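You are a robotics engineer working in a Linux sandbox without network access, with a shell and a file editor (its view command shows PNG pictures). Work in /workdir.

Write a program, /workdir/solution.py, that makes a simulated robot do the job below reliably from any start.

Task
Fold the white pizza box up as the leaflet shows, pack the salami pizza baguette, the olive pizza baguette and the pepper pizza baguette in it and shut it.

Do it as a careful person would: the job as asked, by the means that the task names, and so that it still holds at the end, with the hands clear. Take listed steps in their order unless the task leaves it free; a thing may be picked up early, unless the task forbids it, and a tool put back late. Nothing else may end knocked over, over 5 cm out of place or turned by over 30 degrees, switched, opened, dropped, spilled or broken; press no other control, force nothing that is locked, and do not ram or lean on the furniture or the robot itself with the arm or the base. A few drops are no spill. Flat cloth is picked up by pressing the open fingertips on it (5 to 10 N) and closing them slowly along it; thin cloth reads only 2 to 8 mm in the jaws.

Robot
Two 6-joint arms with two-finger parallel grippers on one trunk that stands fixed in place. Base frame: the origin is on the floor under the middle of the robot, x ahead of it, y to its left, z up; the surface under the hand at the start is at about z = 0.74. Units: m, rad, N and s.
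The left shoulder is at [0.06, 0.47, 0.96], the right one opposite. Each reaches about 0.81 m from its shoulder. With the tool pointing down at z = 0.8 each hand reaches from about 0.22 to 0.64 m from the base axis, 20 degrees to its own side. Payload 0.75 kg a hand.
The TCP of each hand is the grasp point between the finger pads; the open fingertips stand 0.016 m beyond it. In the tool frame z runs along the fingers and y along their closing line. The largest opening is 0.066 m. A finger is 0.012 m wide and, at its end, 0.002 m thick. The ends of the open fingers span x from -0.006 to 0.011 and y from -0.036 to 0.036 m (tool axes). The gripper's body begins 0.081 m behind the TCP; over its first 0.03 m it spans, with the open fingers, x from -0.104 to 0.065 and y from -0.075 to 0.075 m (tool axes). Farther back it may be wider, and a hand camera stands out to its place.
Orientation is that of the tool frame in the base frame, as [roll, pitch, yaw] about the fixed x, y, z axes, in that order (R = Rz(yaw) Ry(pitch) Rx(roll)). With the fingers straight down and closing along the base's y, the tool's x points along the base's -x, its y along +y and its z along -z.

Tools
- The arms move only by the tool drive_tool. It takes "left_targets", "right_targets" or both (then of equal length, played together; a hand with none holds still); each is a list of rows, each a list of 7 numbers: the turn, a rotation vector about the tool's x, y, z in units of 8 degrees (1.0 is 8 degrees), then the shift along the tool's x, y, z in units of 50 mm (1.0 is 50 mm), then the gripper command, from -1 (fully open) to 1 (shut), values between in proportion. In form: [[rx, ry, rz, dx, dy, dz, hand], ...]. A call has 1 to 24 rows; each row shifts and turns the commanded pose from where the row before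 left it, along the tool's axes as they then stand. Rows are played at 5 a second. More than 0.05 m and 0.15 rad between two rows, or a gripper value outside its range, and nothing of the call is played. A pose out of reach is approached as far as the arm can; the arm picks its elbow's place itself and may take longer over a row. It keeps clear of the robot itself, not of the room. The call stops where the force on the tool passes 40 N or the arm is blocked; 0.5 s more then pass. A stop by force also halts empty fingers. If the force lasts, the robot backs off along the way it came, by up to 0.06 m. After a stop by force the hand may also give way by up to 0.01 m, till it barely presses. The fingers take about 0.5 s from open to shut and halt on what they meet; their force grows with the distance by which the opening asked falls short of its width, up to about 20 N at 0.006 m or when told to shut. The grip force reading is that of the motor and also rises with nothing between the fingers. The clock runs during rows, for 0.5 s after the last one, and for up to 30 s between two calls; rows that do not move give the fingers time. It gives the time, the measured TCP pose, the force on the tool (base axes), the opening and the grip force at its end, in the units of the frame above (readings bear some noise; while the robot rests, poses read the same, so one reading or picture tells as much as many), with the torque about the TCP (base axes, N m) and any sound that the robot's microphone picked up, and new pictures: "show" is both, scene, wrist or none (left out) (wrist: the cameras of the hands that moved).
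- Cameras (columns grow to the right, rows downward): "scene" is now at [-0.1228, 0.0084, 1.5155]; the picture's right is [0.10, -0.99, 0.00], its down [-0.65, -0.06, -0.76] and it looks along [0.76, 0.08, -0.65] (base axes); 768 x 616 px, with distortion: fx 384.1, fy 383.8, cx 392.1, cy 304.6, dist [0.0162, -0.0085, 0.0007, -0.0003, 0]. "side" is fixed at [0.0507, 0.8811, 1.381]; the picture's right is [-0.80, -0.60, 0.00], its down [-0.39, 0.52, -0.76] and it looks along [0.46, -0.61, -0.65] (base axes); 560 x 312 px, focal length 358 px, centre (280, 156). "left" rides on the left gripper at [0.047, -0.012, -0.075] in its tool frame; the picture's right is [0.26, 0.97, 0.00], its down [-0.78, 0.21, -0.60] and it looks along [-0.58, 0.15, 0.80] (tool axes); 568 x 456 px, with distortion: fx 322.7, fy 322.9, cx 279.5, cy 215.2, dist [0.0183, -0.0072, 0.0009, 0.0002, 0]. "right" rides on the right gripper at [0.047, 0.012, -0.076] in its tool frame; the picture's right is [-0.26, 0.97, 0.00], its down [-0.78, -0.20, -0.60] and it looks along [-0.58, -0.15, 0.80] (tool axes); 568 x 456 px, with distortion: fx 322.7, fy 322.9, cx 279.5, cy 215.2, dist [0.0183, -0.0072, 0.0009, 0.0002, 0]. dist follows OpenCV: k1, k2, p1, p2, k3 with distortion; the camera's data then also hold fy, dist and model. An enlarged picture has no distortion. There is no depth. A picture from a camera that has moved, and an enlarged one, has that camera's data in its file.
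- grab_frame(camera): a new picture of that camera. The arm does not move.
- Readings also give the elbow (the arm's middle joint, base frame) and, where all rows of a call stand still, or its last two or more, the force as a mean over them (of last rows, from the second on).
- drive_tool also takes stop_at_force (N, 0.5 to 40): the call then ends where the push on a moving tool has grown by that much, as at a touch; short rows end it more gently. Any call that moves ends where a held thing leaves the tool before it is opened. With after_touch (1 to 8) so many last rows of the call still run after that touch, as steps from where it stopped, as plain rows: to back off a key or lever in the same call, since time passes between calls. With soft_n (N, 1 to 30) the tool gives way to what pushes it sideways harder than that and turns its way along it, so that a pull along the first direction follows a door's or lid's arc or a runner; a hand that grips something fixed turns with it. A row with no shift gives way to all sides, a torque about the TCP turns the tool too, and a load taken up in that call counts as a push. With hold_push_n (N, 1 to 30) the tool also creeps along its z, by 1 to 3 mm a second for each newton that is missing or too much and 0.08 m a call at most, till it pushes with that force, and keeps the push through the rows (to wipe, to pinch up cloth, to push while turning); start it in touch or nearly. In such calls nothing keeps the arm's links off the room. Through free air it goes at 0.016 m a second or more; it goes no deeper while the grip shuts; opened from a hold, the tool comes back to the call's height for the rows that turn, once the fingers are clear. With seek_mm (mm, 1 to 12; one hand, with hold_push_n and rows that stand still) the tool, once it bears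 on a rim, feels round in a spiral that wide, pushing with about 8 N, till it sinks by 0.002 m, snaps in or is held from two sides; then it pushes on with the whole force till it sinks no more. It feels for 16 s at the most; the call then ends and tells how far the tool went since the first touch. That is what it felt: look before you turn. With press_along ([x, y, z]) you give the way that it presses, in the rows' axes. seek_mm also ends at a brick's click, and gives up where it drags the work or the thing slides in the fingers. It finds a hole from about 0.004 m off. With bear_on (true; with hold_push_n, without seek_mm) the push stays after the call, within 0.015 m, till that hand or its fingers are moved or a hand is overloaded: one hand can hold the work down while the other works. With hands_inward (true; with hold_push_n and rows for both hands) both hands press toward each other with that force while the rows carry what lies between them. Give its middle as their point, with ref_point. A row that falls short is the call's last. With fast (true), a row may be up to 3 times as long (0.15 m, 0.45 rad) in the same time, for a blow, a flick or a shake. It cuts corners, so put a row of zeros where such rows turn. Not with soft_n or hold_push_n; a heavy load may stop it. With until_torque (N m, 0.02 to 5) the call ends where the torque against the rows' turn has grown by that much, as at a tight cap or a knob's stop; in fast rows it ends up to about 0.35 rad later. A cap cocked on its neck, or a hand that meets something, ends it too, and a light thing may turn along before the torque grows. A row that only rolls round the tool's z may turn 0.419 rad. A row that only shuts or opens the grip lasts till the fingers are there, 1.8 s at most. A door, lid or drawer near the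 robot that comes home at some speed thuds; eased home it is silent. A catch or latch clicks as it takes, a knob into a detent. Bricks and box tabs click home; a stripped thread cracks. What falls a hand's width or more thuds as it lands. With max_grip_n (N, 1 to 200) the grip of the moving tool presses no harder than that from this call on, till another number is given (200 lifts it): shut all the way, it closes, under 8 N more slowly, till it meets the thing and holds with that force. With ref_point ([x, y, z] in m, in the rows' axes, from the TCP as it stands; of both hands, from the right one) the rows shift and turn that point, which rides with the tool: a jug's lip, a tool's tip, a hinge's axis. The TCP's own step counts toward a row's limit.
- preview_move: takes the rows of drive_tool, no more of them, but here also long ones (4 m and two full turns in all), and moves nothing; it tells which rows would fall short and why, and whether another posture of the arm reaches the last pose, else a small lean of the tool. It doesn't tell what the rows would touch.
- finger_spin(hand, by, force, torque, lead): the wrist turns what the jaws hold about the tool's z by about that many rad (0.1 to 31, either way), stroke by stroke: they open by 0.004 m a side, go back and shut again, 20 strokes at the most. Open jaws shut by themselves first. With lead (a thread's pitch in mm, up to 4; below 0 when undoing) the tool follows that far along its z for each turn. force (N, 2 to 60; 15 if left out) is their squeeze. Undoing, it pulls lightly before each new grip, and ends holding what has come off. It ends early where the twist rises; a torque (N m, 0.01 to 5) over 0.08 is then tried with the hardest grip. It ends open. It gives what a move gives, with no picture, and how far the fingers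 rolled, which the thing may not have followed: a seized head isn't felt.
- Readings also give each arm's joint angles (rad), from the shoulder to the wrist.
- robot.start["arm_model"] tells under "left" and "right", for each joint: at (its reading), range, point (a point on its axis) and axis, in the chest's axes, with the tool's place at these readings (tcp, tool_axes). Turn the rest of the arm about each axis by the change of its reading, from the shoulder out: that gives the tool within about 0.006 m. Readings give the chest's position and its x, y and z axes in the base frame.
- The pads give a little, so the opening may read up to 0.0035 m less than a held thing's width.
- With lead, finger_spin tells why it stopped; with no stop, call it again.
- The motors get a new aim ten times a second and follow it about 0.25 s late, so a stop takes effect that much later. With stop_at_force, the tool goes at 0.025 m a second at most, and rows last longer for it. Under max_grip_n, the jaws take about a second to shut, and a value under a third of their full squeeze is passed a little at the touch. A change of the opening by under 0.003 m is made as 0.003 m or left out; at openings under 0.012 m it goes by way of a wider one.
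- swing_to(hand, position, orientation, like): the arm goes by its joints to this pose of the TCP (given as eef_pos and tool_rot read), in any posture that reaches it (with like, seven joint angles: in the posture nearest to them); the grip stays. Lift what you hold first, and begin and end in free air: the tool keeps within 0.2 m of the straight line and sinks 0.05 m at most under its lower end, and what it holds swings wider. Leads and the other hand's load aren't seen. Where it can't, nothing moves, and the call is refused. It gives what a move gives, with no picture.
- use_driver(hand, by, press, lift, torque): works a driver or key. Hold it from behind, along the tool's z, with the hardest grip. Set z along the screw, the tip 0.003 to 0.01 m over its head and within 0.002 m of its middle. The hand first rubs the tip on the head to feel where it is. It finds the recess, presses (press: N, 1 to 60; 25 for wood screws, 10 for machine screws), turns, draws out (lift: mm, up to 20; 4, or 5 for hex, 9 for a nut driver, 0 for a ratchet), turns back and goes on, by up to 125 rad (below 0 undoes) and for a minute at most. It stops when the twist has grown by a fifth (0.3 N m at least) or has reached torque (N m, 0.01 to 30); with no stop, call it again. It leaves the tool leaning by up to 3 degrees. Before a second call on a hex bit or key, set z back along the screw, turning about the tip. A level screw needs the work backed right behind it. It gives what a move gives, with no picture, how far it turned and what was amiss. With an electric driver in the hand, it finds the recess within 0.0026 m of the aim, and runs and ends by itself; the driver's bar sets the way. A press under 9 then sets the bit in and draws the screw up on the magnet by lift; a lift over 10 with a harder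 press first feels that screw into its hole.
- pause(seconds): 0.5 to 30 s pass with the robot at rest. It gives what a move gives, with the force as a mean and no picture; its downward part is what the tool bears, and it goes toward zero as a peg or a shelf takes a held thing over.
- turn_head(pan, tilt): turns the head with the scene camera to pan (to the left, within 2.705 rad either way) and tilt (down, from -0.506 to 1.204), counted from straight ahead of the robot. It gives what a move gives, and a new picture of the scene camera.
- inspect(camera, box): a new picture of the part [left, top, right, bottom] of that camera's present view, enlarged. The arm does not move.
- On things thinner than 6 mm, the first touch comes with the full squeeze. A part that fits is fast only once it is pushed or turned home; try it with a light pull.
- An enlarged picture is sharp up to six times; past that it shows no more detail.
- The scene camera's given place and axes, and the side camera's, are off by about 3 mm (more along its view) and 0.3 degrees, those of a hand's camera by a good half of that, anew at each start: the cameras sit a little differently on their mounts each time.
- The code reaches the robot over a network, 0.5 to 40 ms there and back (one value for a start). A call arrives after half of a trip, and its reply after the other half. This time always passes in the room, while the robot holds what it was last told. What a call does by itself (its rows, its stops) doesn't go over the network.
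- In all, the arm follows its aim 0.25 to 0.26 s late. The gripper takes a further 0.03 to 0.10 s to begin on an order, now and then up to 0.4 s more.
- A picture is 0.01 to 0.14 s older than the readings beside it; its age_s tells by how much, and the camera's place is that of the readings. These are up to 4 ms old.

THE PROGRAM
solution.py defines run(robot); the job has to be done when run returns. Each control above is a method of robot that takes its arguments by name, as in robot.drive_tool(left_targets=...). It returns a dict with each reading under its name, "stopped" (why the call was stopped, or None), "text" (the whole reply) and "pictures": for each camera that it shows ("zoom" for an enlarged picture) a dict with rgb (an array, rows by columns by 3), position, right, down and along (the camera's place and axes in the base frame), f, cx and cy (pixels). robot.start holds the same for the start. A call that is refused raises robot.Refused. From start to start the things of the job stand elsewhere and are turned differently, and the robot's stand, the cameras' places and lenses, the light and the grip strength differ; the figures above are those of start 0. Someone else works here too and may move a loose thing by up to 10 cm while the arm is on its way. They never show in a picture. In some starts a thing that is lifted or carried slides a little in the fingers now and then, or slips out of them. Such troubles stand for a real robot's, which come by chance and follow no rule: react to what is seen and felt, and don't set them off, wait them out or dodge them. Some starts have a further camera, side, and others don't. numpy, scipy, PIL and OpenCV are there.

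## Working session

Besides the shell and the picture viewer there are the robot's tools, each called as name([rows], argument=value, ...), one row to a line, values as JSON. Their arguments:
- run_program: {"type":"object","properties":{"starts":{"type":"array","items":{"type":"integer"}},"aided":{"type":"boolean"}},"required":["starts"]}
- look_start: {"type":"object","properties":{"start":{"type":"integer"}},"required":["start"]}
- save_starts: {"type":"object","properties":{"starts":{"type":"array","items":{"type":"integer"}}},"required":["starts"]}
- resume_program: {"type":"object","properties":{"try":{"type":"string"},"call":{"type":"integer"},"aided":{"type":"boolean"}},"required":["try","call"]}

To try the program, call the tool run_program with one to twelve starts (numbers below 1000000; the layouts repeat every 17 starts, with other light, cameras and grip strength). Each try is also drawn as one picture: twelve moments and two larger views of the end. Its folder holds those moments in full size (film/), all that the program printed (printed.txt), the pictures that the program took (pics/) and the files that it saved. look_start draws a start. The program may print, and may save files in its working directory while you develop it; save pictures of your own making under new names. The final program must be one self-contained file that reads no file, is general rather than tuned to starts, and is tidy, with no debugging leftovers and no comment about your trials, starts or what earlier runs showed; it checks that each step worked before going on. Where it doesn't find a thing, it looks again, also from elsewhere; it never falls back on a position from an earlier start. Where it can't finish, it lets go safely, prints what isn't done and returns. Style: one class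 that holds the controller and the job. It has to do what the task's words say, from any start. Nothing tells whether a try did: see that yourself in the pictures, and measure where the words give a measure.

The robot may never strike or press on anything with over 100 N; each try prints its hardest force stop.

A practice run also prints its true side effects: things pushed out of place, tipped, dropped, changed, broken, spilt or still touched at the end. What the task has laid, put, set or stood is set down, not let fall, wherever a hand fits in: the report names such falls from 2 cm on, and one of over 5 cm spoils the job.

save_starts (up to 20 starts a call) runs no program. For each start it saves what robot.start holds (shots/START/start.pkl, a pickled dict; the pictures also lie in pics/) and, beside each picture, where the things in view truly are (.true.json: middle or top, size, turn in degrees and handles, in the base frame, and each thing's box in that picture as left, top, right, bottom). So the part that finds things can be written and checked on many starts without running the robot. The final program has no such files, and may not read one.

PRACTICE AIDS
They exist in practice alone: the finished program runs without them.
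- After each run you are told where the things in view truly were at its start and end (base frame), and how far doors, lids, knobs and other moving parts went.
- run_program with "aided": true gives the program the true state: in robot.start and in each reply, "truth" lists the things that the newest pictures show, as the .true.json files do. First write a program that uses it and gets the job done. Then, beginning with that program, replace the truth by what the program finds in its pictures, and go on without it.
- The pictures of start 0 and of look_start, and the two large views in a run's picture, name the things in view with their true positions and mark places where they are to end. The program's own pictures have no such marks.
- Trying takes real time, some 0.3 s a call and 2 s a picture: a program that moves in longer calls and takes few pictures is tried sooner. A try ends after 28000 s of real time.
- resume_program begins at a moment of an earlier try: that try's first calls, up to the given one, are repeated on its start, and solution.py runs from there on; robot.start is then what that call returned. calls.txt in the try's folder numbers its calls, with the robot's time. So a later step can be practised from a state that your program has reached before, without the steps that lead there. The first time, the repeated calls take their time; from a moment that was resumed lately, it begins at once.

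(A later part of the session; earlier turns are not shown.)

```bash
cd /workdir; cat src/d_fold.py
```

```text
    # ---- Holding and bending card ----

    def on_panel(self, panel, spot, angles=None):
        """Where a spot (x, y, z) of the flat drawing is at these hinge angles, and the panel's turn."""
        turn, shift = panel_frames({**self.angles(), **(angles or {})})[panel]
        return shift + turn @ spot, turn

    def grip_on(self, panel, spot, way, angles=None, flipped=True):
        """The pose that pinches a panel. Spot and the fingers' heading are those of the flat drawing."""
        point, turn = self.on_panel(panel, vec(*spot, 0), angles)
        return point, turn @ Rz(way) @ LEVEL @ Rz(180 * flipped), 0.0

    def take(self, arm, pose, opening=0.034):
        self.approach(arm, (*pose[:2], opening))
        self.pinch(arm)

    def crease(self, arm, pose, start, peak, rest, seconds):
        """Bend a pinched panel far past its place, let the crease set, and ease it back."""
        self.follow(arm, [pose(angle) for angle in steps(start, peak, 4)])
        self.wait(seconds)
        self.check_pinch(arm)
        self.follow(arm, [pose(angle) for angle in steps(peak, rest, 4)])

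    def stands_at(self, place, slack):
        return np.hypot(*(self.state[BOX[:2]] - place)) < slack and abs(self.state[BOX[3]]) < 5 * slack

    def folding_place(self, least=0.402, inset=0.08):
        """A place at the table's edge that both arms reach, with room for the flat blank."""
        return max(least, self.edge + inset), np.clip(0.2, self.free[0] + 0.23, self.free[1] - 0.41)

    # ---- Leaflet, step 2: the side walls ----

    def wall_spot(self):
        """Where along a side wall the left hand works, so that its wrist stays well bent."""
        return np.clip(0.25 - self.state[BOX[1]], -0.075, 0.06)

    def way_to_edge(self):
        """How far the blank has to slide for its near wall to overhang the table's edge."""
        x, y = self.folding_place(0.426, 0.133)
        return vec(x - 0.1065 - self.to_room((-0.1065, self.wall_spot(), 0))[0], y - self.state[BOX[1]], 0)

    def drag_blank(self):
        arm, point = self.left, vec(-0.02, 0.085, 0.011)
        self.approach(arm, (point, self.facing(arm, point, 0), 0.06))
        way = self.way_to_edge()
        self.drag(arm, way, 8)
        self.state[BOX[:3]] += way
        self.clear_view(arm, {})

    def tip_blank(self):
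        """The left hand pins the far wall down while the right one tips the blank up about it."""
        self.restore_blank()
        wall, hinge = self.angle("near side") + 3, vec(0.1065, 0, CARD / 2)

        def pose(rise):
            for way in range(52, 53 + int(rise / 2)):
                angles = {"near side": wall - 0.7 * rise}
                point, tool, _ = self.grip_on("near side", (-0.1245, -0.128), way, angles)
                point, tool = hinge + Ry(rise) @ (point - hinge), Ry(rise) @ tool
                if self.reaches(self.right, point, tool):
                    break
            return point, tool, 0.0

        self.take(self.right, pose(0), 0.04)
        self.approach(self.left, (vec(0.118, 0.04, 0.011), DOWN, 0.0))
        self.press_down(self.left, 12, bear_on=True)
        self.follow(self.right, [pose(rise) for rise in np.r_[steps(0, 52, 2.5), steps(52, 27, 2.5)]])
        self.regain(self.left)
        self.shift(self.left, (0.02, 0, 0.06))
        self.follow(self.right, [pose(rise) for rise in steps(27, 0, 2.5)])
        self.let_go(self.right)
        self.park(self.right)
        self.clear_view(self.left, {"far side": 16, "near side": 82})

    def at_foot(self, side, y, lean, width, opening, lift=0.0):
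        """One fingertip on the bottom at a wall's foot, the other one this far beyond it."""
        sense = SIDES[side]
        tool = Ry(-sense * lean) @ JAWS_X
        return (*by_finger(-sense, vec(sense * 0.1, y, 0.008 + lift), tool, width)[:2], opening)

    def raise_side(self, side):
        """With one finger pressed on the bottom, the other draws a wall's edge in.

        A low wall is wedged in the jaws and rolled up with the hand; it springs back by half.
        A steeper one stands up between them and can be creased.
        """
        arm, wall = self.left, f"{side} side"
        if side == "far":
            self.restore_blank()
            self.attempt("lift the far wall off the table", lambda: self.angle(wall) > 9, self.tip_blank)
        elif self.angle(wall) < LOW_WALL or self.way_to_edge()[0] > 0.01:
            self.attempt("bring the blank to the table's edge",
                         lambda: (np.abs(self.way_to_edge()) < (0.007, 0.02, 1)).all(), self.drag_blank)
        y, low = self.wall_spot(), self.angle(wall) < LOW_WALL
        lean, force, grip = (ROLL[side][0], 6, 8) if low else (0, 10, 200)
        span = 0.004 + WALL * cosd(self.angle(wall) - lean) if low else 0.015
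        pose = partial(self.at_foot, side, y, lean)
        self.approach(arm, pose(0.06, 0.06), pose(0.06, 0.06, 0.065))
        self.press_down(arm, force)
        squeeze = [pose(max(opening, span), opening) for opening in steps(0.06, max(span - 0.008, 0.013), 0.004)]
        self.follow(arm, squeeze + squeeze[-1:] * 2, hold_push_n=force, max_grip_n=grip, may_stop=True)
        if self.width(arm) > 0.022:
            self.roll_wall(side, y, lean)
        else:
            self.crease_wall(side, y)

    def roll_wall(self, side, y, first):
        arm, wall, last = self.left, f"{side} side", ROLL[side][1]
        pose, width = partial(self.at_foot, side, y), self.width(arm)
        self.follow(arm, [pose(lean, width, arm.opening) for lean in steps(first, last, 2.4)],
                    hold_push_n=6, may_stop=True)
        self.set_jaws(arm, [arm.opening] * 10, hold_push_n=6, bear_on=True, may_stop=True)
        self.wait(20)
        self.follow(arm, [pose(last - 17, width, OPEN, 0.01)], max_grip_n=200)
        self.regain(arm)
        self.follow(arm, [pose(0, width, OPEN, 0.06)])
        self.clear_view(arm, {wall: 0.58 * (self.angle(wall) + last - first)})

    def crease_wall(self, side, y):
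        """Bend a wall till it stays up, then take it nearer its edge so that the hand clears the bottom."""
        arm, wall, sense = self.left, f"{side} side", SIDES[side]

        def bent(angle, out=0.134):
            pose = self.grip_on(wall, (sense * out, y), 90 + 90 * sense, {wall: angle}, sense > 0)
            return moved(pose, (0, 0, 0.002))

        self.regain(arm)
        self.follow(arm, [bent(90, 0.113)] * 4, may_stop=True)
        self.check_pinch(arm)
        self.crease(arm, partial(bent, out=0.113), 90, 130, 80, 10)
        self.set_jaws(arm, [0.024] * 3)
        self.follow(arm, [(*bent(80)[:2], 0.024)], stride=0.007)
        self.pinch(arm)
        if not self.stands_at(self.folding_place(), 0.01):
            self.carry(self.folding_place(), [arm], [bent(80)])
        self.crease(arm, bent, 80, 144, 86, 40)
        self.check_pinch(arm)
        self.let_go(arm)
        self.expect({wall: 83}, felt=True)
        self.clear_view(arm, {})

    # ---- Step 3: the ears ----

    def near_wall_grip(self, angle):
        return self.grip_on("near side", (-0.132, 0.035), -20, {"near side": angle})

    def restore_blank(self):
        """Bring the half-folded blank back to where it is worked on, if it has strayed."""
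        if not self.stands_at(self.folding_place(), 0.025):
            pose = self.near_wall_grip(self.angle("near side") + 1)
            self.take(self.left, pose)
            self.carry(self.folding_place(), [self.left], [pose])
            self.let_go(self.left)
            self.clear_view(self.left, {})

    def fold_back_ear(self, side):
        ear, wall, sense = f"{side} back ear", f"{side} side", SIDES[side]

        def pose(angle):
            return self.grip_on(ear, (sense * 0.1335, 0.149), 90 + 90 * sense, {ear: angle, wall: 85})

        self.take(self.left, pose(self.angle(ear)), 0.03)
        self.crease(self.left, pose, self.angle(ear), 150, 84, 20)
        self.let_go(self.left, 0.024)
        self.clear_view(self.left, {ear: 82, wall: 84})

    def fold_front_ear(self, side):
        """Sweep an ear in with the shut fingers, as the wrist can't turn that far here."""
        arm, ear, sense = self.left, f"{side} front ear", SIDES[side]

        def pose(angle, lift=0.0, off=0.009):
            point = self.on_panel(ear, vec(sense * 0.156, -0.1433, -off), {ear: angle})[0]
            point[2] = 0.05 + lift
            farthest = point + 0.02 * unit(point - self.to_box(SHOULDER[arm.name]))
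            tool = self.leaning(arm, farthest, Rx(-27) @ JAWS_X_FLIPPED)
            return point + 0.02 * tool[:, 2], tool, 0.0

        start = self.angle(ear)
        self.approach(arm, pose(start, 0, 0.018), pose(start, 0.05, 0.018))
        self.follow(arm, [pose(angle) for angle in steps(start, 133, 9)])
        self.wait(20)
        self.follow(arm, [pose(angle) for angle in steps(133, 60, 10)] + [pose(60, 0.05)])
        self.clear_view(arm, {ear: 88, f"{side} side": 84})

    def open_ears(self):
        return [(side, end) for end in ("back", "front") for side in SIDES
                if self.angle(f"{side} {end} ear") < 72]

    def fold_ears(self):
        self.restore_blank()
        point = vec(0, -0.19, 0.011)
        pose = point, self.facing(self.right, point, 36), 0.04
        self.approach(self.right, pose, moved(pose, (0, 0, 0.06)))
        self.press_down(self.right, 8, bear_on=True)
        for side, end in self.open_ears():
            (self.fold_back_ear if end == "back" else self.fold_front_ear)(side)
        self.lift_off(self.right)
        self.clear_view(self.right, {})

    # ---- Steps 4 to 6: the front wall ----

    def front_fold(self):
        return self.angle("wall top") + self.angle("inner wall")

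    def raise_front(self):
        """The right hand's fingers roll the front up and over. The left one holds the near wall and
        leans it in, which keeps its ear below the fold."""
        left, right = self.arms
        rise, fold = self.angle("front wall"), self.front_fold()

        def pushing(rise, fold, out=0.092, off=0.005):
            point = self.on_panel("inner wall", vec(-0.07, -0.1065 - out, -off), front_angles(rise, fold))[0]
            point[2] = max(point[2], 0.008)
            return point, self.facing(right, point, 38), 0.0

        if rise < 20:
            self.restore_blank()
        y = self.folding_place()[1]
        place = self.folding_place(0.375 + np.clip(y - 0.1, 0, 0.027))[0], np.clip(0.19, y - 0.09, y)
        held = self.near_wall_grip(self.angle("near side") + 1)
        self.take(left, held, 0.03)
        if rise < 20:
            beside = moved(pushing(0, 0, 0.095), (0, -0.032, 0.008))
            self.approach(right, moved(beside, (0, 0, 0.018)), moved(beside, (0, 0, 0.06)))
            self.shift(left, (0.009, 0, 0.06), stride=0.01)
            self.follow(right, [beside, pushing(0, 0, 0.095)], stride=0.008)
        else:
            self.carry(place, [left], [held])
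            self.approach(right, pushing(rise, fold, off=0.018))
        held = moved(self.near_wall_grip(99), (0, 0, -0.002))
        self.follow(left, [held], stride=0.01)
        rises = steps(max(rise, 5), 90, 4)
        self.carry(place, self.arms, [held, [pushing(angle, fold) for angle in rises]], 1 - cosd(rises))
        self.follow(right, [pushing(90, angle, 0.083) for angle in (fold, *steps(fold, 120, 4))])
        point = self.hand(right)[0]
        away = heading(point - self.to_box(SHOULDER["right"]))
        self.follow(right, [(point, self.leaning(right, point, Rz(away + turn) @ Ry(-lean) @ DOWN), 0.0)
                            for turn, lean in ((0, 25), (-30, 45))])
        self.wait(30)
        self.let_go(left, 0.03, 0.07)
        squared = {f"{side} {part}": 90 for side in SIDES for part in ("side", "front ear")}
        self.expect({**front_angles(87, 115), **squared})
        self.unseen -= set(FRONT[1:])
        self.clear_view(left, {})
        if self.angle("front wall") < 75:
            raise RuntimeError("the front wall has fallen back")

    def lock_front(self):
        self.raise_front()
        self.tuck_front()

    def tuck_front(self):
        """The left hand straddles the front, squeezes the inner wall down and rocks it while the
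        right one presses on top, till the tabs click."""
        (left, right), x = self.arms, 0.045
        pitch = next((pitch for pitch in range(0, 30, 3)
                      if self.reaches(left, vec(x, -0.108, 0.01), Rx(3) @ Ry(-pitch) @ DOWN)), 30)

        def pose(fold, lift=0.0, gap=0.004):
            point = self.on_panel("inner wall", vec(x, -0.2036, -0.0025), front_angles(90, fold))[0]
            return by_finger(1, point + (0, 0, lift), Rx(-3) @ Ry(-pitch) @ DOWN, point[1] + 0.108 + gap)

        self.approach(left, pose(105, 0.025, 0.011), pose(105, 0.06, 0.011))
        self.follow(left, [pose(105, 0, 0.011)] + [pose(fold) for fold in (110, 114, 118)], stride=0.008)
        slant = self.hand(right)[1]
        self.follow(right, [(vec(-0.085, -0.125, 0.085), slant, 0.006)])
        self.heard = ""
        self.follow(left, [pose(fold, -0.003) for fold in steps(118, 136, 5)], may_stop=True)
        self.check_place(left, 0.018, "the fingers have landed on the front wall")
        self.wait(20)
        self.follow(left, [pose(fold, -0.004, 0.002) for fold in (*steps(136, 160, 5), 160, 160)]
                    + [(*pose(fold, 0, 0)[:2], 0.0) for fold in (165, 170, 175, 180, 180, 180)]
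                    + [(*pose(180, lift, 0)[:2], 0.0) for lift in (0.002, 0.004, 0.006, 0.008, 0.008)],
                    may_stop=True)
        for offset in (0, 0.004, -0.003):
            top = vec(-0.07, self.hand(left, self.joints(left))[0][1] + offset, 0.061) - 0.006 * slant[:, 0]
            self.arrive(right, (top, slant, 0.006))
            self.shift(right, (0, 0, -0.028), stride=0.005, may_stop=True)
            for roll in (-10, 3) * 3:
                if roll > 0 or self.heard.count("click") < 2:
                    tool = Rx(roll) @ Ry(-pitch) @ DOWN
                    point = by_finger(-1, vec(x, -0.108, 0.013), tool, self.width(left))[0]
                    self.follow(left, [(point, tool, 0.0)] * 3, stride=0.002, may_stop=True)
            self.shift(right, (0, 0, 0.06), stride=0.012)
            if self.heard.count("click") >= 2:
                break
        self.expect(front_angles(90, 180) if "click" in self.heard else front_angles(50, 115))
        self.park(right)
        self.follow(left, [(vec(x, -0.116, 0.018), Ry(-pitch) @ DOWN, OPEN)], stride=0.003, may_stop=True)
        self.let_go(left, OPEN, 0.07)
        self.clear_view(left, {})

    def front_is_locked(self):
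        return self.angle("front wall") > 82 and self.front_fold() > 150

    # ---- Steps 7 and 8: the lid, its wings and its flap ----

    def hold_box(self, place, slack=0.012):
        """Pinch the near wall with the right hand, bring the box to a place and hold it down."""
        arm = self.right
        if not self.holds(arm):
            self.take(arm, self.grip_on("near side", (-0.133, -0.045), 47, {"near side": 90}), 0.03)
            self.shift(arm, HOLD_DOWN)
        self.look()
        if not self.stands_at(place, slack):
            self.shift(arm, -HOLD_DOWN)
            self.carry(place, [arm], [self.hand(arm)])
            self.shift(arm, HOLD_DOWN)
            self.look()

    def release_box(self):
        if self.holds(self.right):
            self.let_go(self.right, back=0.075)
            self.clear_view(self.right, {})

    def lid_place(self):
        return max(0.41, self.edge + 0.09), np.clip(0.17, self.free[0] + 0.125, self.free[1] - 0.33)

    def flap_grip(self, x, back, lid, flap):
        return self.grip_on("flap", (x, 0.3755), -68, {"back wall": back, "lid": lid, "flap": flap})

    def raise_lid(self):
        """Slip a finger under the flap while the blank is rolled, pinch it and draw the lid up."""
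        left, right = self.arms
        x, start = -0.04, self.angle("back wall")

        def under(rise, opening=0.045):
            edge = self.on_panel("flap", vec(x, 0.3995, 0), {"back wall": 0.55 * rise, "lid": 0.45 * rise, "flap": 0})
            tool = Rx(-45 - rise / 3) @ Ry(-22) @ DOWN
            return (*by_finger(1, edge[0], tool, max(opening, CARD), 0.022)[:2], opening)

        if start + self.angle("lid") < 12:
            place = self.lid_place()
            self.hold_box((place[0], np.clip(self.free[1] - 0.6, self.free[0] + 0.125, place[1])))
            beside, beneath = (by_finger(1, vec(x, *at), under(0)[1], 0.045) for at in ((0.41, 0.015), (0.381, 0.006)))
            self.approach(left, moved(beside, (0, 0.008, 0.025)), moved(beside, (0, -0.01, 0.08)))
            held, pivot = self.hand(right), vec(0.13, 0, 0)
            rolled = [(pivot + Ry(roll) @ (held[0] - HOLD_DOWN - pivot), Ry(roll) @ held[1], 0.0)
                      for roll in range(0, 16, 3)]
            self.follow(right, rolled[1:])
            self.follow(left, [beside, beneath], stride=0.008)
            self.follow(right, rolled[-2::-1] + [held])
            self.follow(left, [under(rise) for rise in steps(3, 30, 3)]
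                        + [under(30, opening) for opening in (0.037, 0.029, 0.021, 0.013, 0, 0, 0)])
            self.check_pinch(left)
            start = 16.5
        else:
            self.hold_box(self.lid_place())
            self.take(left, self.flap_grip(x, start, self.angle("lid"), self.angle("flap")), 0.04)
        backs = steps(start, 90, 2.5)
        poses = [self.flap_grip(x, back, 13.5 + back / 8, 0) for back in backs]
        self.carry(self.lid_place(), self.arms, [poses, self.hand(right)], steps(0, 1, 1 / len(backs)))
        self.follow(left, [self.flap_grip(x, 90, lid, 0) for lid in (27, 30, 33)])
        self.wait(20)
        self.check_pinch(left)
        self.follow(left, [self.flap_grip(x, back, 0.4 * back, 0) for back in steps(85, 50, 5)])
        self.let_go(left, 0.04, 0.05)
        self.clear_view(left, {"back wall": 42, "lid": 20, "flap": 0})

    def lid_slope(self):
        return self.angle("back wall") + self.angle("lid")

    def hold_open_box(self):
        self.attempt("raise the lid", lambda: self.lid_slope() > 45, self.raise_lid)
        self.hold_box(self.lid_place())

    def fold_wing(self, side):
        wing, sense = f"{side} wing", SIDES[side]
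        self.hold_open_box()

        def pose(angle):
            slant = 28 if side == "near" else np.clip(angle / 4, 0, 28)
            return self.grip_on(wing, (sense * 0.1255, 0.3215), -90 - sense * slant, {wing: angle})

        self.take(self.left, pose(self.angle(wing)), 0.04)
        self.crease(self.left, pose, self.angle(wing), 151, 95, 50)
        self.let_go(self.left, 0.024, 0.075)
        self.clear_view(self.left, {wing: 84, **{name: self.angle(name) for name in ("back wall", "lid", "flap")}})

    def fold_flap(self):
        self.hold_open_box()
        back, lid, start = map(self.angle, ("back wall", "lid", "flap"))

        def pose(angle):
            share = np.clip((angle - start) / 50, 0, 1)
            return self.flap_grip(0.02, back + (42 - back) * share, lid + (13 - lid) * share, angle)

        self.take(self.left, pose(start), 0.04)
        self.crease(self.left, pose, start, 145, 95, 40)
        self.let_go(self.left, 0.03, 0.05)
        self.clear_view(self.left, {"back wall": 42, "lid": 16, "flap": 83})
```

```bash
cd /workdir; cat src/e_pack.py
```

```text
    # ---- Packing ----

    def from_room(self, point, tool, opening):
        return self.to_box(point), self.box_frame()[1].T @ tool, opening

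    def baguette_grip(self, arm, point, yaw, pitch):
        """The open jaws round a baguette's middle, leaning along it toward the shoulder."""
        along = Rz(yaw)[:, 0] * np.sign(Rz(yaw)[:, 0] @ (point - SHOULDER[arm.name]))
        tip = point + (0, 0, TRAY_FLOOR + 0.0025 + 0.004 * sind(pitch))
        return self.from_room(tip, Rz(heading(along)) @ Ry(-pitch) @ DOWN, OPEN)

    def slot_grip(self, arm, kind, pitch, box):
        turn = rotmat((0, 0, box[3]))
        slot = box[:3] + turn @ vec(SLOTS[kind], 0.007 * SENSE[arm.name], CARD - TRAY_FLOOR)
        return self.baguette_grip(arm, slot, heading(turn[:, 1]), min(pitch, 26))

    def packing_way(self, kind, point, yaw, box):
        """The arm and the least pitch with which one grip takes a baguette to its slot, if any."""
        for pitch, arm in product((0, 10, 18, 26, 35), self.arms):
            if pitch > 26 and arm is self.left and box[1] - point[1] < 0.238:
                continue
            poses = self.baguette_grip(arm, point, yaw, pitch), self.slot_grip(arm, kind, pitch, box)
            if all(self.reaches(arm, *moved(pose, (0, 0, lift))[:2]) for pose in poses for lift in (0, LIFT)):
                return arm, pitch
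        return None

    def arrange(self, food):
        """Move the box, and the tray as little as will do, till each baguette can go to its slot."""
        room = self.tray[0][0] - self.edge - 0.06 if self.tray else 0
        shifts = product(np.linspace(0, -max(room, 0), 13), np.linspace(0, 0.12 * bool(self.tray), 13), [0])
        for shift, gap in product(sorted(map(np.array, shifts), key=np.linalg.norm), (0.122, 0.142)):
            box = vec(max(0.378, self.edge + 0.075), self.free[0] + shift[1] + gap, self.state[BOX[2]], 0)
            if box[1] < min(self.free[1] - 0.3, 0.26) and all(
                    self.packing_way(kind, point + (shift + (slack, 0, 0)) * self.on_tray(point), yaw,
                                     box + (slack, 0, 0, 0))
                    for kind, (point, yaw) in food.items() for slack in (0, 0.008)):
                if not self.stands_at(box[:2], 0.006):
                    self.hold_box(box[:2], 0.006)
                    self.release_box()
                if shift.any():
                    self.drag_tray(shift)
                return
        raise RuntimeError("a baguette is out of reach")

    def on_tray(self, point):
        return bool(self.tray) and outside(((point - self.tray[0]) @ Rz(self.tray[1]))[:2], TRAY) < 0

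    def drag_tray(self, shift):
        """Slide the tray by two fingertips that press on a free strip of its floor."""
        food = self.find_food()
        if not self.tray:
            raise RuntimeError("the tray can't be made out")
        middle, yaw = self.tray
        strips = [middle + Rz(yaw) @ vec(along, 0, 0) for along in np.arange(-0.07, 0, 0.002)]
        strip = max(strips[::-1], key=lambda p: min([0.04] + [
            outside(((p - point) @ Rz(turn))[:2], SAUCE) for point, turn in food.values()]))
        for pitch, arm in product((0, 8, 16, 24), self.arms[::-1]):
            poses = [self.from_room(strip + way + (0, 0, 0.012), Rz(yaw) @ Ry(-pitch) @ DOWN, 0.06)
                     for way in (0, shift)]
            if all(self.reaches(arm, *pose[:2]) for pose in poses):
                break
        hover = moved(poses[0], (0, 0, 0.07))
        self.travel(arm, self.solve(arm, *hover[:2]), hover[2])
        view = self.hand_view(arm)
        for point, turn in food.values():
            if outside(((strip - point) @ Rz(turn))[:2], SAUCE) < 0.03:
                self.sight_baguette(view, point, turn)
        self.arrive(arm, moved(poses[0], (0, 0, 0.02)))
        self.follow(arm, poses[:1], stride=0.006)
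        self.drag(arm, shift, 9)
        self.park(arm)
        self.find_food()
        self.tray_moved = self.tray_moved + (self.tray[0] - middle if self.tray else shift)

    def sight_baguette(self, view, point, yaw, height=SAUCE_HEIGHT):
        """Place a baguette exactly by a hand's camera."""
        matches = self.outlines(view, view.sauce, SAUCE, point, 0.03, yaw + np.arange(-12, 13), height, 0.001)
        if not matches or matches[0][0] < 0.2:
            raise RuntimeError("the baguette isn't where it was")
        return matches[0][1:]

    def grasp_baguette(self, arm, point, yaw, pitch):
        hover = moved(self.baguette_grip(arm, point, yaw, pitch), (0, 0, LIFT))
        self.travel(arm, self.solve(arm, *hover[:2]), OPEN)
        pose = self.baguette_grip(arm, *self.sight_baguette(self.hand_view(arm), point, yaw), pitch)
        self.arrive(arm, moved(pose, (0, 0, 0.028)))
        self.follow(arm, [pose], stride=0.006)
        for _ in range(3):
            self.set_jaws(arm, [0] * 8, max_grip_n=4.5)
            if self.width(arm) < 0.052:
                break
            self.shift(arm, (0, 0, 0.002))
        self.follow(arm, [(*moved(self.hand(arm), (0, 0, LIFT))[:2], 0.0)], stride=0.012)
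        self.check_load(arm)

    def check_load(self, arm):
        if not 0.036 < self.width(arm) < 0.054:
            raise RuntimeError("the baguette isn't in the hand")

    def pack(self, kind):
        """Take one baguette from the tray and set it down in its slot."""
        self.placed.discard(kind)
        self.look()
        food = self.find_food()
        wanted = {name: food[name] for name in SLOTS if name in food and name not in self.placed}
        if kind not in wanted:
            raise RuntimeError(f"the {kind} baguette is not to be seen")
        if not all(self.packing_way(name, *at, self.state[BOX]) for name, at in wanted.items()):
            self.arrange(wanted)
            wanted = self.find_food()
        way = kind in wanted and self.packing_way(kind, *wanted[kind], self.state[BOX])
        if not way:
            raise RuntimeError(f"the {kind} baguette is out of reach")
        arm, pitch = way
        self.grasp_baguette(arm, *wanted[kind], pitch)
        for _ in range(2):
            slot = (*self.slot_grip(arm, kind, pitch, self.state[BOX])[:2], 0.0)
            self.follow(arm, [moved(slot, (0, 0, LIFT))], stride=0.015)
            self.look()
        self.arrive(arm, moved(slot, (0, 0, 0.03)))
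        self.check_load(arm)
        self.follow(arm, [slot], stride=0.005)
        if kind == "olive":
            self.shift(arm, (0.019, 0, 0), stride=0.004, may_stop=True)
        self.set_jaws(arm, [0.058] * 4, max_grip_n=200)
        self.placed.add(kind)
        self.shift(arm, (0, 0, LIFT), stride=0.012)
        self.clear_view(arm, {})

    def is_packed(self, kind):
        food = self.find_food() if kind in self.placed else {}
        return kind in food and np.abs(self.to_box(food[kind][0])[:2]).max() < 0.085

    # ---- Step 9: shutting ----

    def behind_lid(self, back, lid, out=0.09, off=0.005):
        """The left hand's shut fingers on the outside of the lid, this far out from its hinge."""
        point = self.on_panel("lid", vec(0, 0.1559 + out, -off), {"back wall": back, "lid": lid})[0]
        slope = back + lid
        tool = Rx(min(slope - 132, -22 - 0.6 * np.clip(slope - 135, 0, 25))) @ Ry(-15) @ DOWN
        return point, self.leaning(self.left, point, tool), 0.0

    def push_lid(self, first, last, out):
        self.follow(self.left, [self.behind_lid(90, lid, out) for lid in steps(first, last, 3)])
        self.check_place(self.left, 0.011, "the lid catches")

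    def lower_lid(self):
        """Push the lid over while the right hand holds the near wall, leaned out for the wing to enter."""
        left, right = self.arms
        self.attempt("fold the flap in", lambda: self.angle("flap") > 70, self.fold_flap)
        self.hold_box((self.edge + 0.125, np.clip(self.free[1] - 0.5, self.free[0] + 0.125, self.lid_place()[1])))
        back, lid = self.angle("back wall"), self.angle("lid")
        self.approach(left, self.behind_lid(back, lid, 0.15, 0.025), self.behind_lid(back, lid, 0.18, 0.055))
        self.follow(left, [self.behind_lid(back + (90 - back) * share, lid + (25 - lid) * share, 0.15 - 0.06 * share)
                           for share in steps(0, 1, 0.08)])
        point, tool, _ = self.hand(right)
        self.follow(right, [(point - (0.002, 0, 0), Ry(-5) @ tool, 0.0)] * 4, max_grip_n=10)
        self.push_lid(25, 38, 0.09)
        self.let_go(right, 0.024, 0.09)

    def shut_lid(self):
        """The left hand pushes the lid down; the right one backs the box and tucks the flap in."""
        left, right = self.arms

        def at_front(y, z):
            return vec(-0.02, y, z), Rx(40) @ JAWS_X_FLIPPED, 0.0

        if self.lid_slope() < 128:
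            self.lower_lid()
            self.follow(right, [at_front(-0.135, 0.08), at_front(-0.13, 0.04)])
            self.arrive(right, at_front(-0.114, 0.035))
        else:
            self.approach(right, at_front(-0.114, 0.035), at_front(-0.14, 0.06))
            self.approach(left, self.behind_lid(90, 38, 0.09, 0.015))
        for first, last in ((38, 45), (45, 51), (51, 57)):
            self.push_lid(first, last, 0.09)
        self.follow(left, [self.behind_lid(90, 57 + k, 0.09 + 0.008 * k) for k in range(1, 11)])
        self.follow(right, [at_front(-0.125, 0.04)])
        self.arrive(right, at_front(-0.125, 0.07))
        self.push_lid(67, 76, 0.17)
        self.follow(right, [at_front(-0.092, 0.07)], stride=0.005)
        self.push_lid(76, 84, 0.17)
        self.follow(right, [at_front(-0.125, 0.07), at_front(-0.125, 0.04)])
        self.follow(left, [self.behind_lid(90, lid, 0.17) for lid in steps(84, 93, 2)])
        self.expect(dict.fromkeys(carried_by("back wall"), 90))
        self.wait(10)
        self.shift(left, (0, 0, 0.06), stride=0.01)
        self.shift(right, (0, -0.02, 0.06))
        self.park(right)
        self.wait(10)
        self.clear_view(left, {})

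    def is_shut(self):
        return self.lid_slope() > 174 and self.angle("flap") > 45

    # ---- The job ----

    def survey(self):
        """Find the box and the table, and learn the arms' errors from views of the flat blank."""
        for arm in self.arms:
            self.park(arm)
        self.find_box()
        self.measure_table(self.zoom_on(self.card_points(), 0.2))
        self.find_food()
        views = {"left": [((-0.05, 0.26, 0.11), Rx(-45) @ Ry(-22) @ DOWN), ((0.06, 0.1, 0.09), Ry(-45) @ JAWS_X),
                          ((-0.08, 0.08, 0.08), Ry(40) @ JAWS_X), ((0, -0.08, 0.08), JAWS_X_FLIPPED)],
                 "right": [((-0.05, -0.2, 0.15), Rz(60) @ Ry(-38) @ DOWN),
                           ((-0.06, -0.12, 0.08), Rx(27) @ JAWS_X_FLIPPED)]}
        for arm in self.arms:
            for point, tool in views[arm.name]:
                q = self.solve(arm, vec(*point), self.leaning(arm, vec(*point), tool))
                if within(q, JOINT_EASE) and self.gaps(arm, [(q, OPEN)])[0] > 0.025:
                    self.travel(arm, q, OPEN)
                    self.look(arm)
            self.park(arm)
        self.surveyed = True

    def withdraw(self, arm):
        """Set down a baguette if one is held, open the jaws and draw the hand back."""
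        self.regain(arm)
        loaded = arm.opening == 0 and self.width(arm) > 0.03
        if loaded:
            drop = max(self.hand(arm)[0][2] - 0.007, 0)
            self.shift(arm, (0, 0, -drop), stride=0.004, stop_at_force=6, may_stop=True)
        opening = 0.06 if loaded else min(OPEN, self.width(arm) + 0.018)
        self.set_jaws(arm, [opening] * 3, max_grip_n=200, may_stop=True)
        self.follow(arm, [self.backed(arm, self.hand(arm), 0.07)], stride=0.012, may_stop=True)

    def back_off(self):
        """Let go of everything, park the arms and look at the box anew."""
        for arm in self.arms:
            if np.abs(arm.aim - PARKED).max() > 0.1:
                with suppress(RuntimeError):
                    self.withdraw(arm)
        self.unseen.update(HINGE)
        for arm in self.arms:
            self.park(arm)
        self.find_box()

    def attempt(self, aim, done, step):
        """Repeat a step until a look shows it done, backing off whenever it misses."""
        for _ in range(TRIES):
            if done():
                return
            try:
                step()
            except RuntimeError as miss:
                print(f"Trying to {aim}: {miss}.")
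                self.back_off()
        if not done():
            raise RuntimeError(f"could not {aim}")

    def plan(self):
        """What is to be done in order: its name, how to tell that it is done, and how to do it."""
        def stands(hinge, least):
            return lambda: self.angle(hinge) > least

        return [
            ("survey the table", lambda: self.surveyed, self.survey),
            ("raise the near side wall", stands("near side", 72), partial(self.raise_side, "near")),
            ("raise the far side wall", stands("far side", 77), partial(self.raise_side, "far")),
            ("set the near side wall upright", stands("near side", 77), partial(self.raise_side, "near")),
            ("fold the ears in", lambda: not self.open_ears(), self.fold_ears),
            ("lock the front wall", self.front_is_locked, self.lock_front),
            ("raise the lid", lambda: self.lid_slope() > 45, self.raise_lid),
            ("fold the near wing in", stands("near wing", 81.5), partial(self.fold_wing, "near")),
            ("fold the far wing in", stands("far wing", 81.5), partial(self.fold_wing, "far")),
            ("fold the flap in", stands("flap", 74), self.fold_flap),
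            ("let go of the box", lambda: not self.holds(self.right), self.release_box),
            *[(f"pack the {kind} baguette", partial(self.is_packed, kind), partial(self.pack, kind))
              for kind in SLOTS],
            ("put the tray back", lambda: np.linalg.norm(self.tray_moved) < 0.02,
             lambda: self.drag_tray(-self.tray_moved)),
            ("shut the lid", self.is_shut, self.shut_lid),
        ]

    def run(self):
        plan = self.plan()
        for number, step in enumerate(plan):
            try:
                self.attempt(*step)
            except RuntimeError as failure:
                print(f"Stopped: {failure}. Not done: {', '.join(aim for aim, *_ in plan[number:])}.")
                return
        print("The box is folded, packed and shut.")


def run(robot):
    BoxPacker(robot).run()
```

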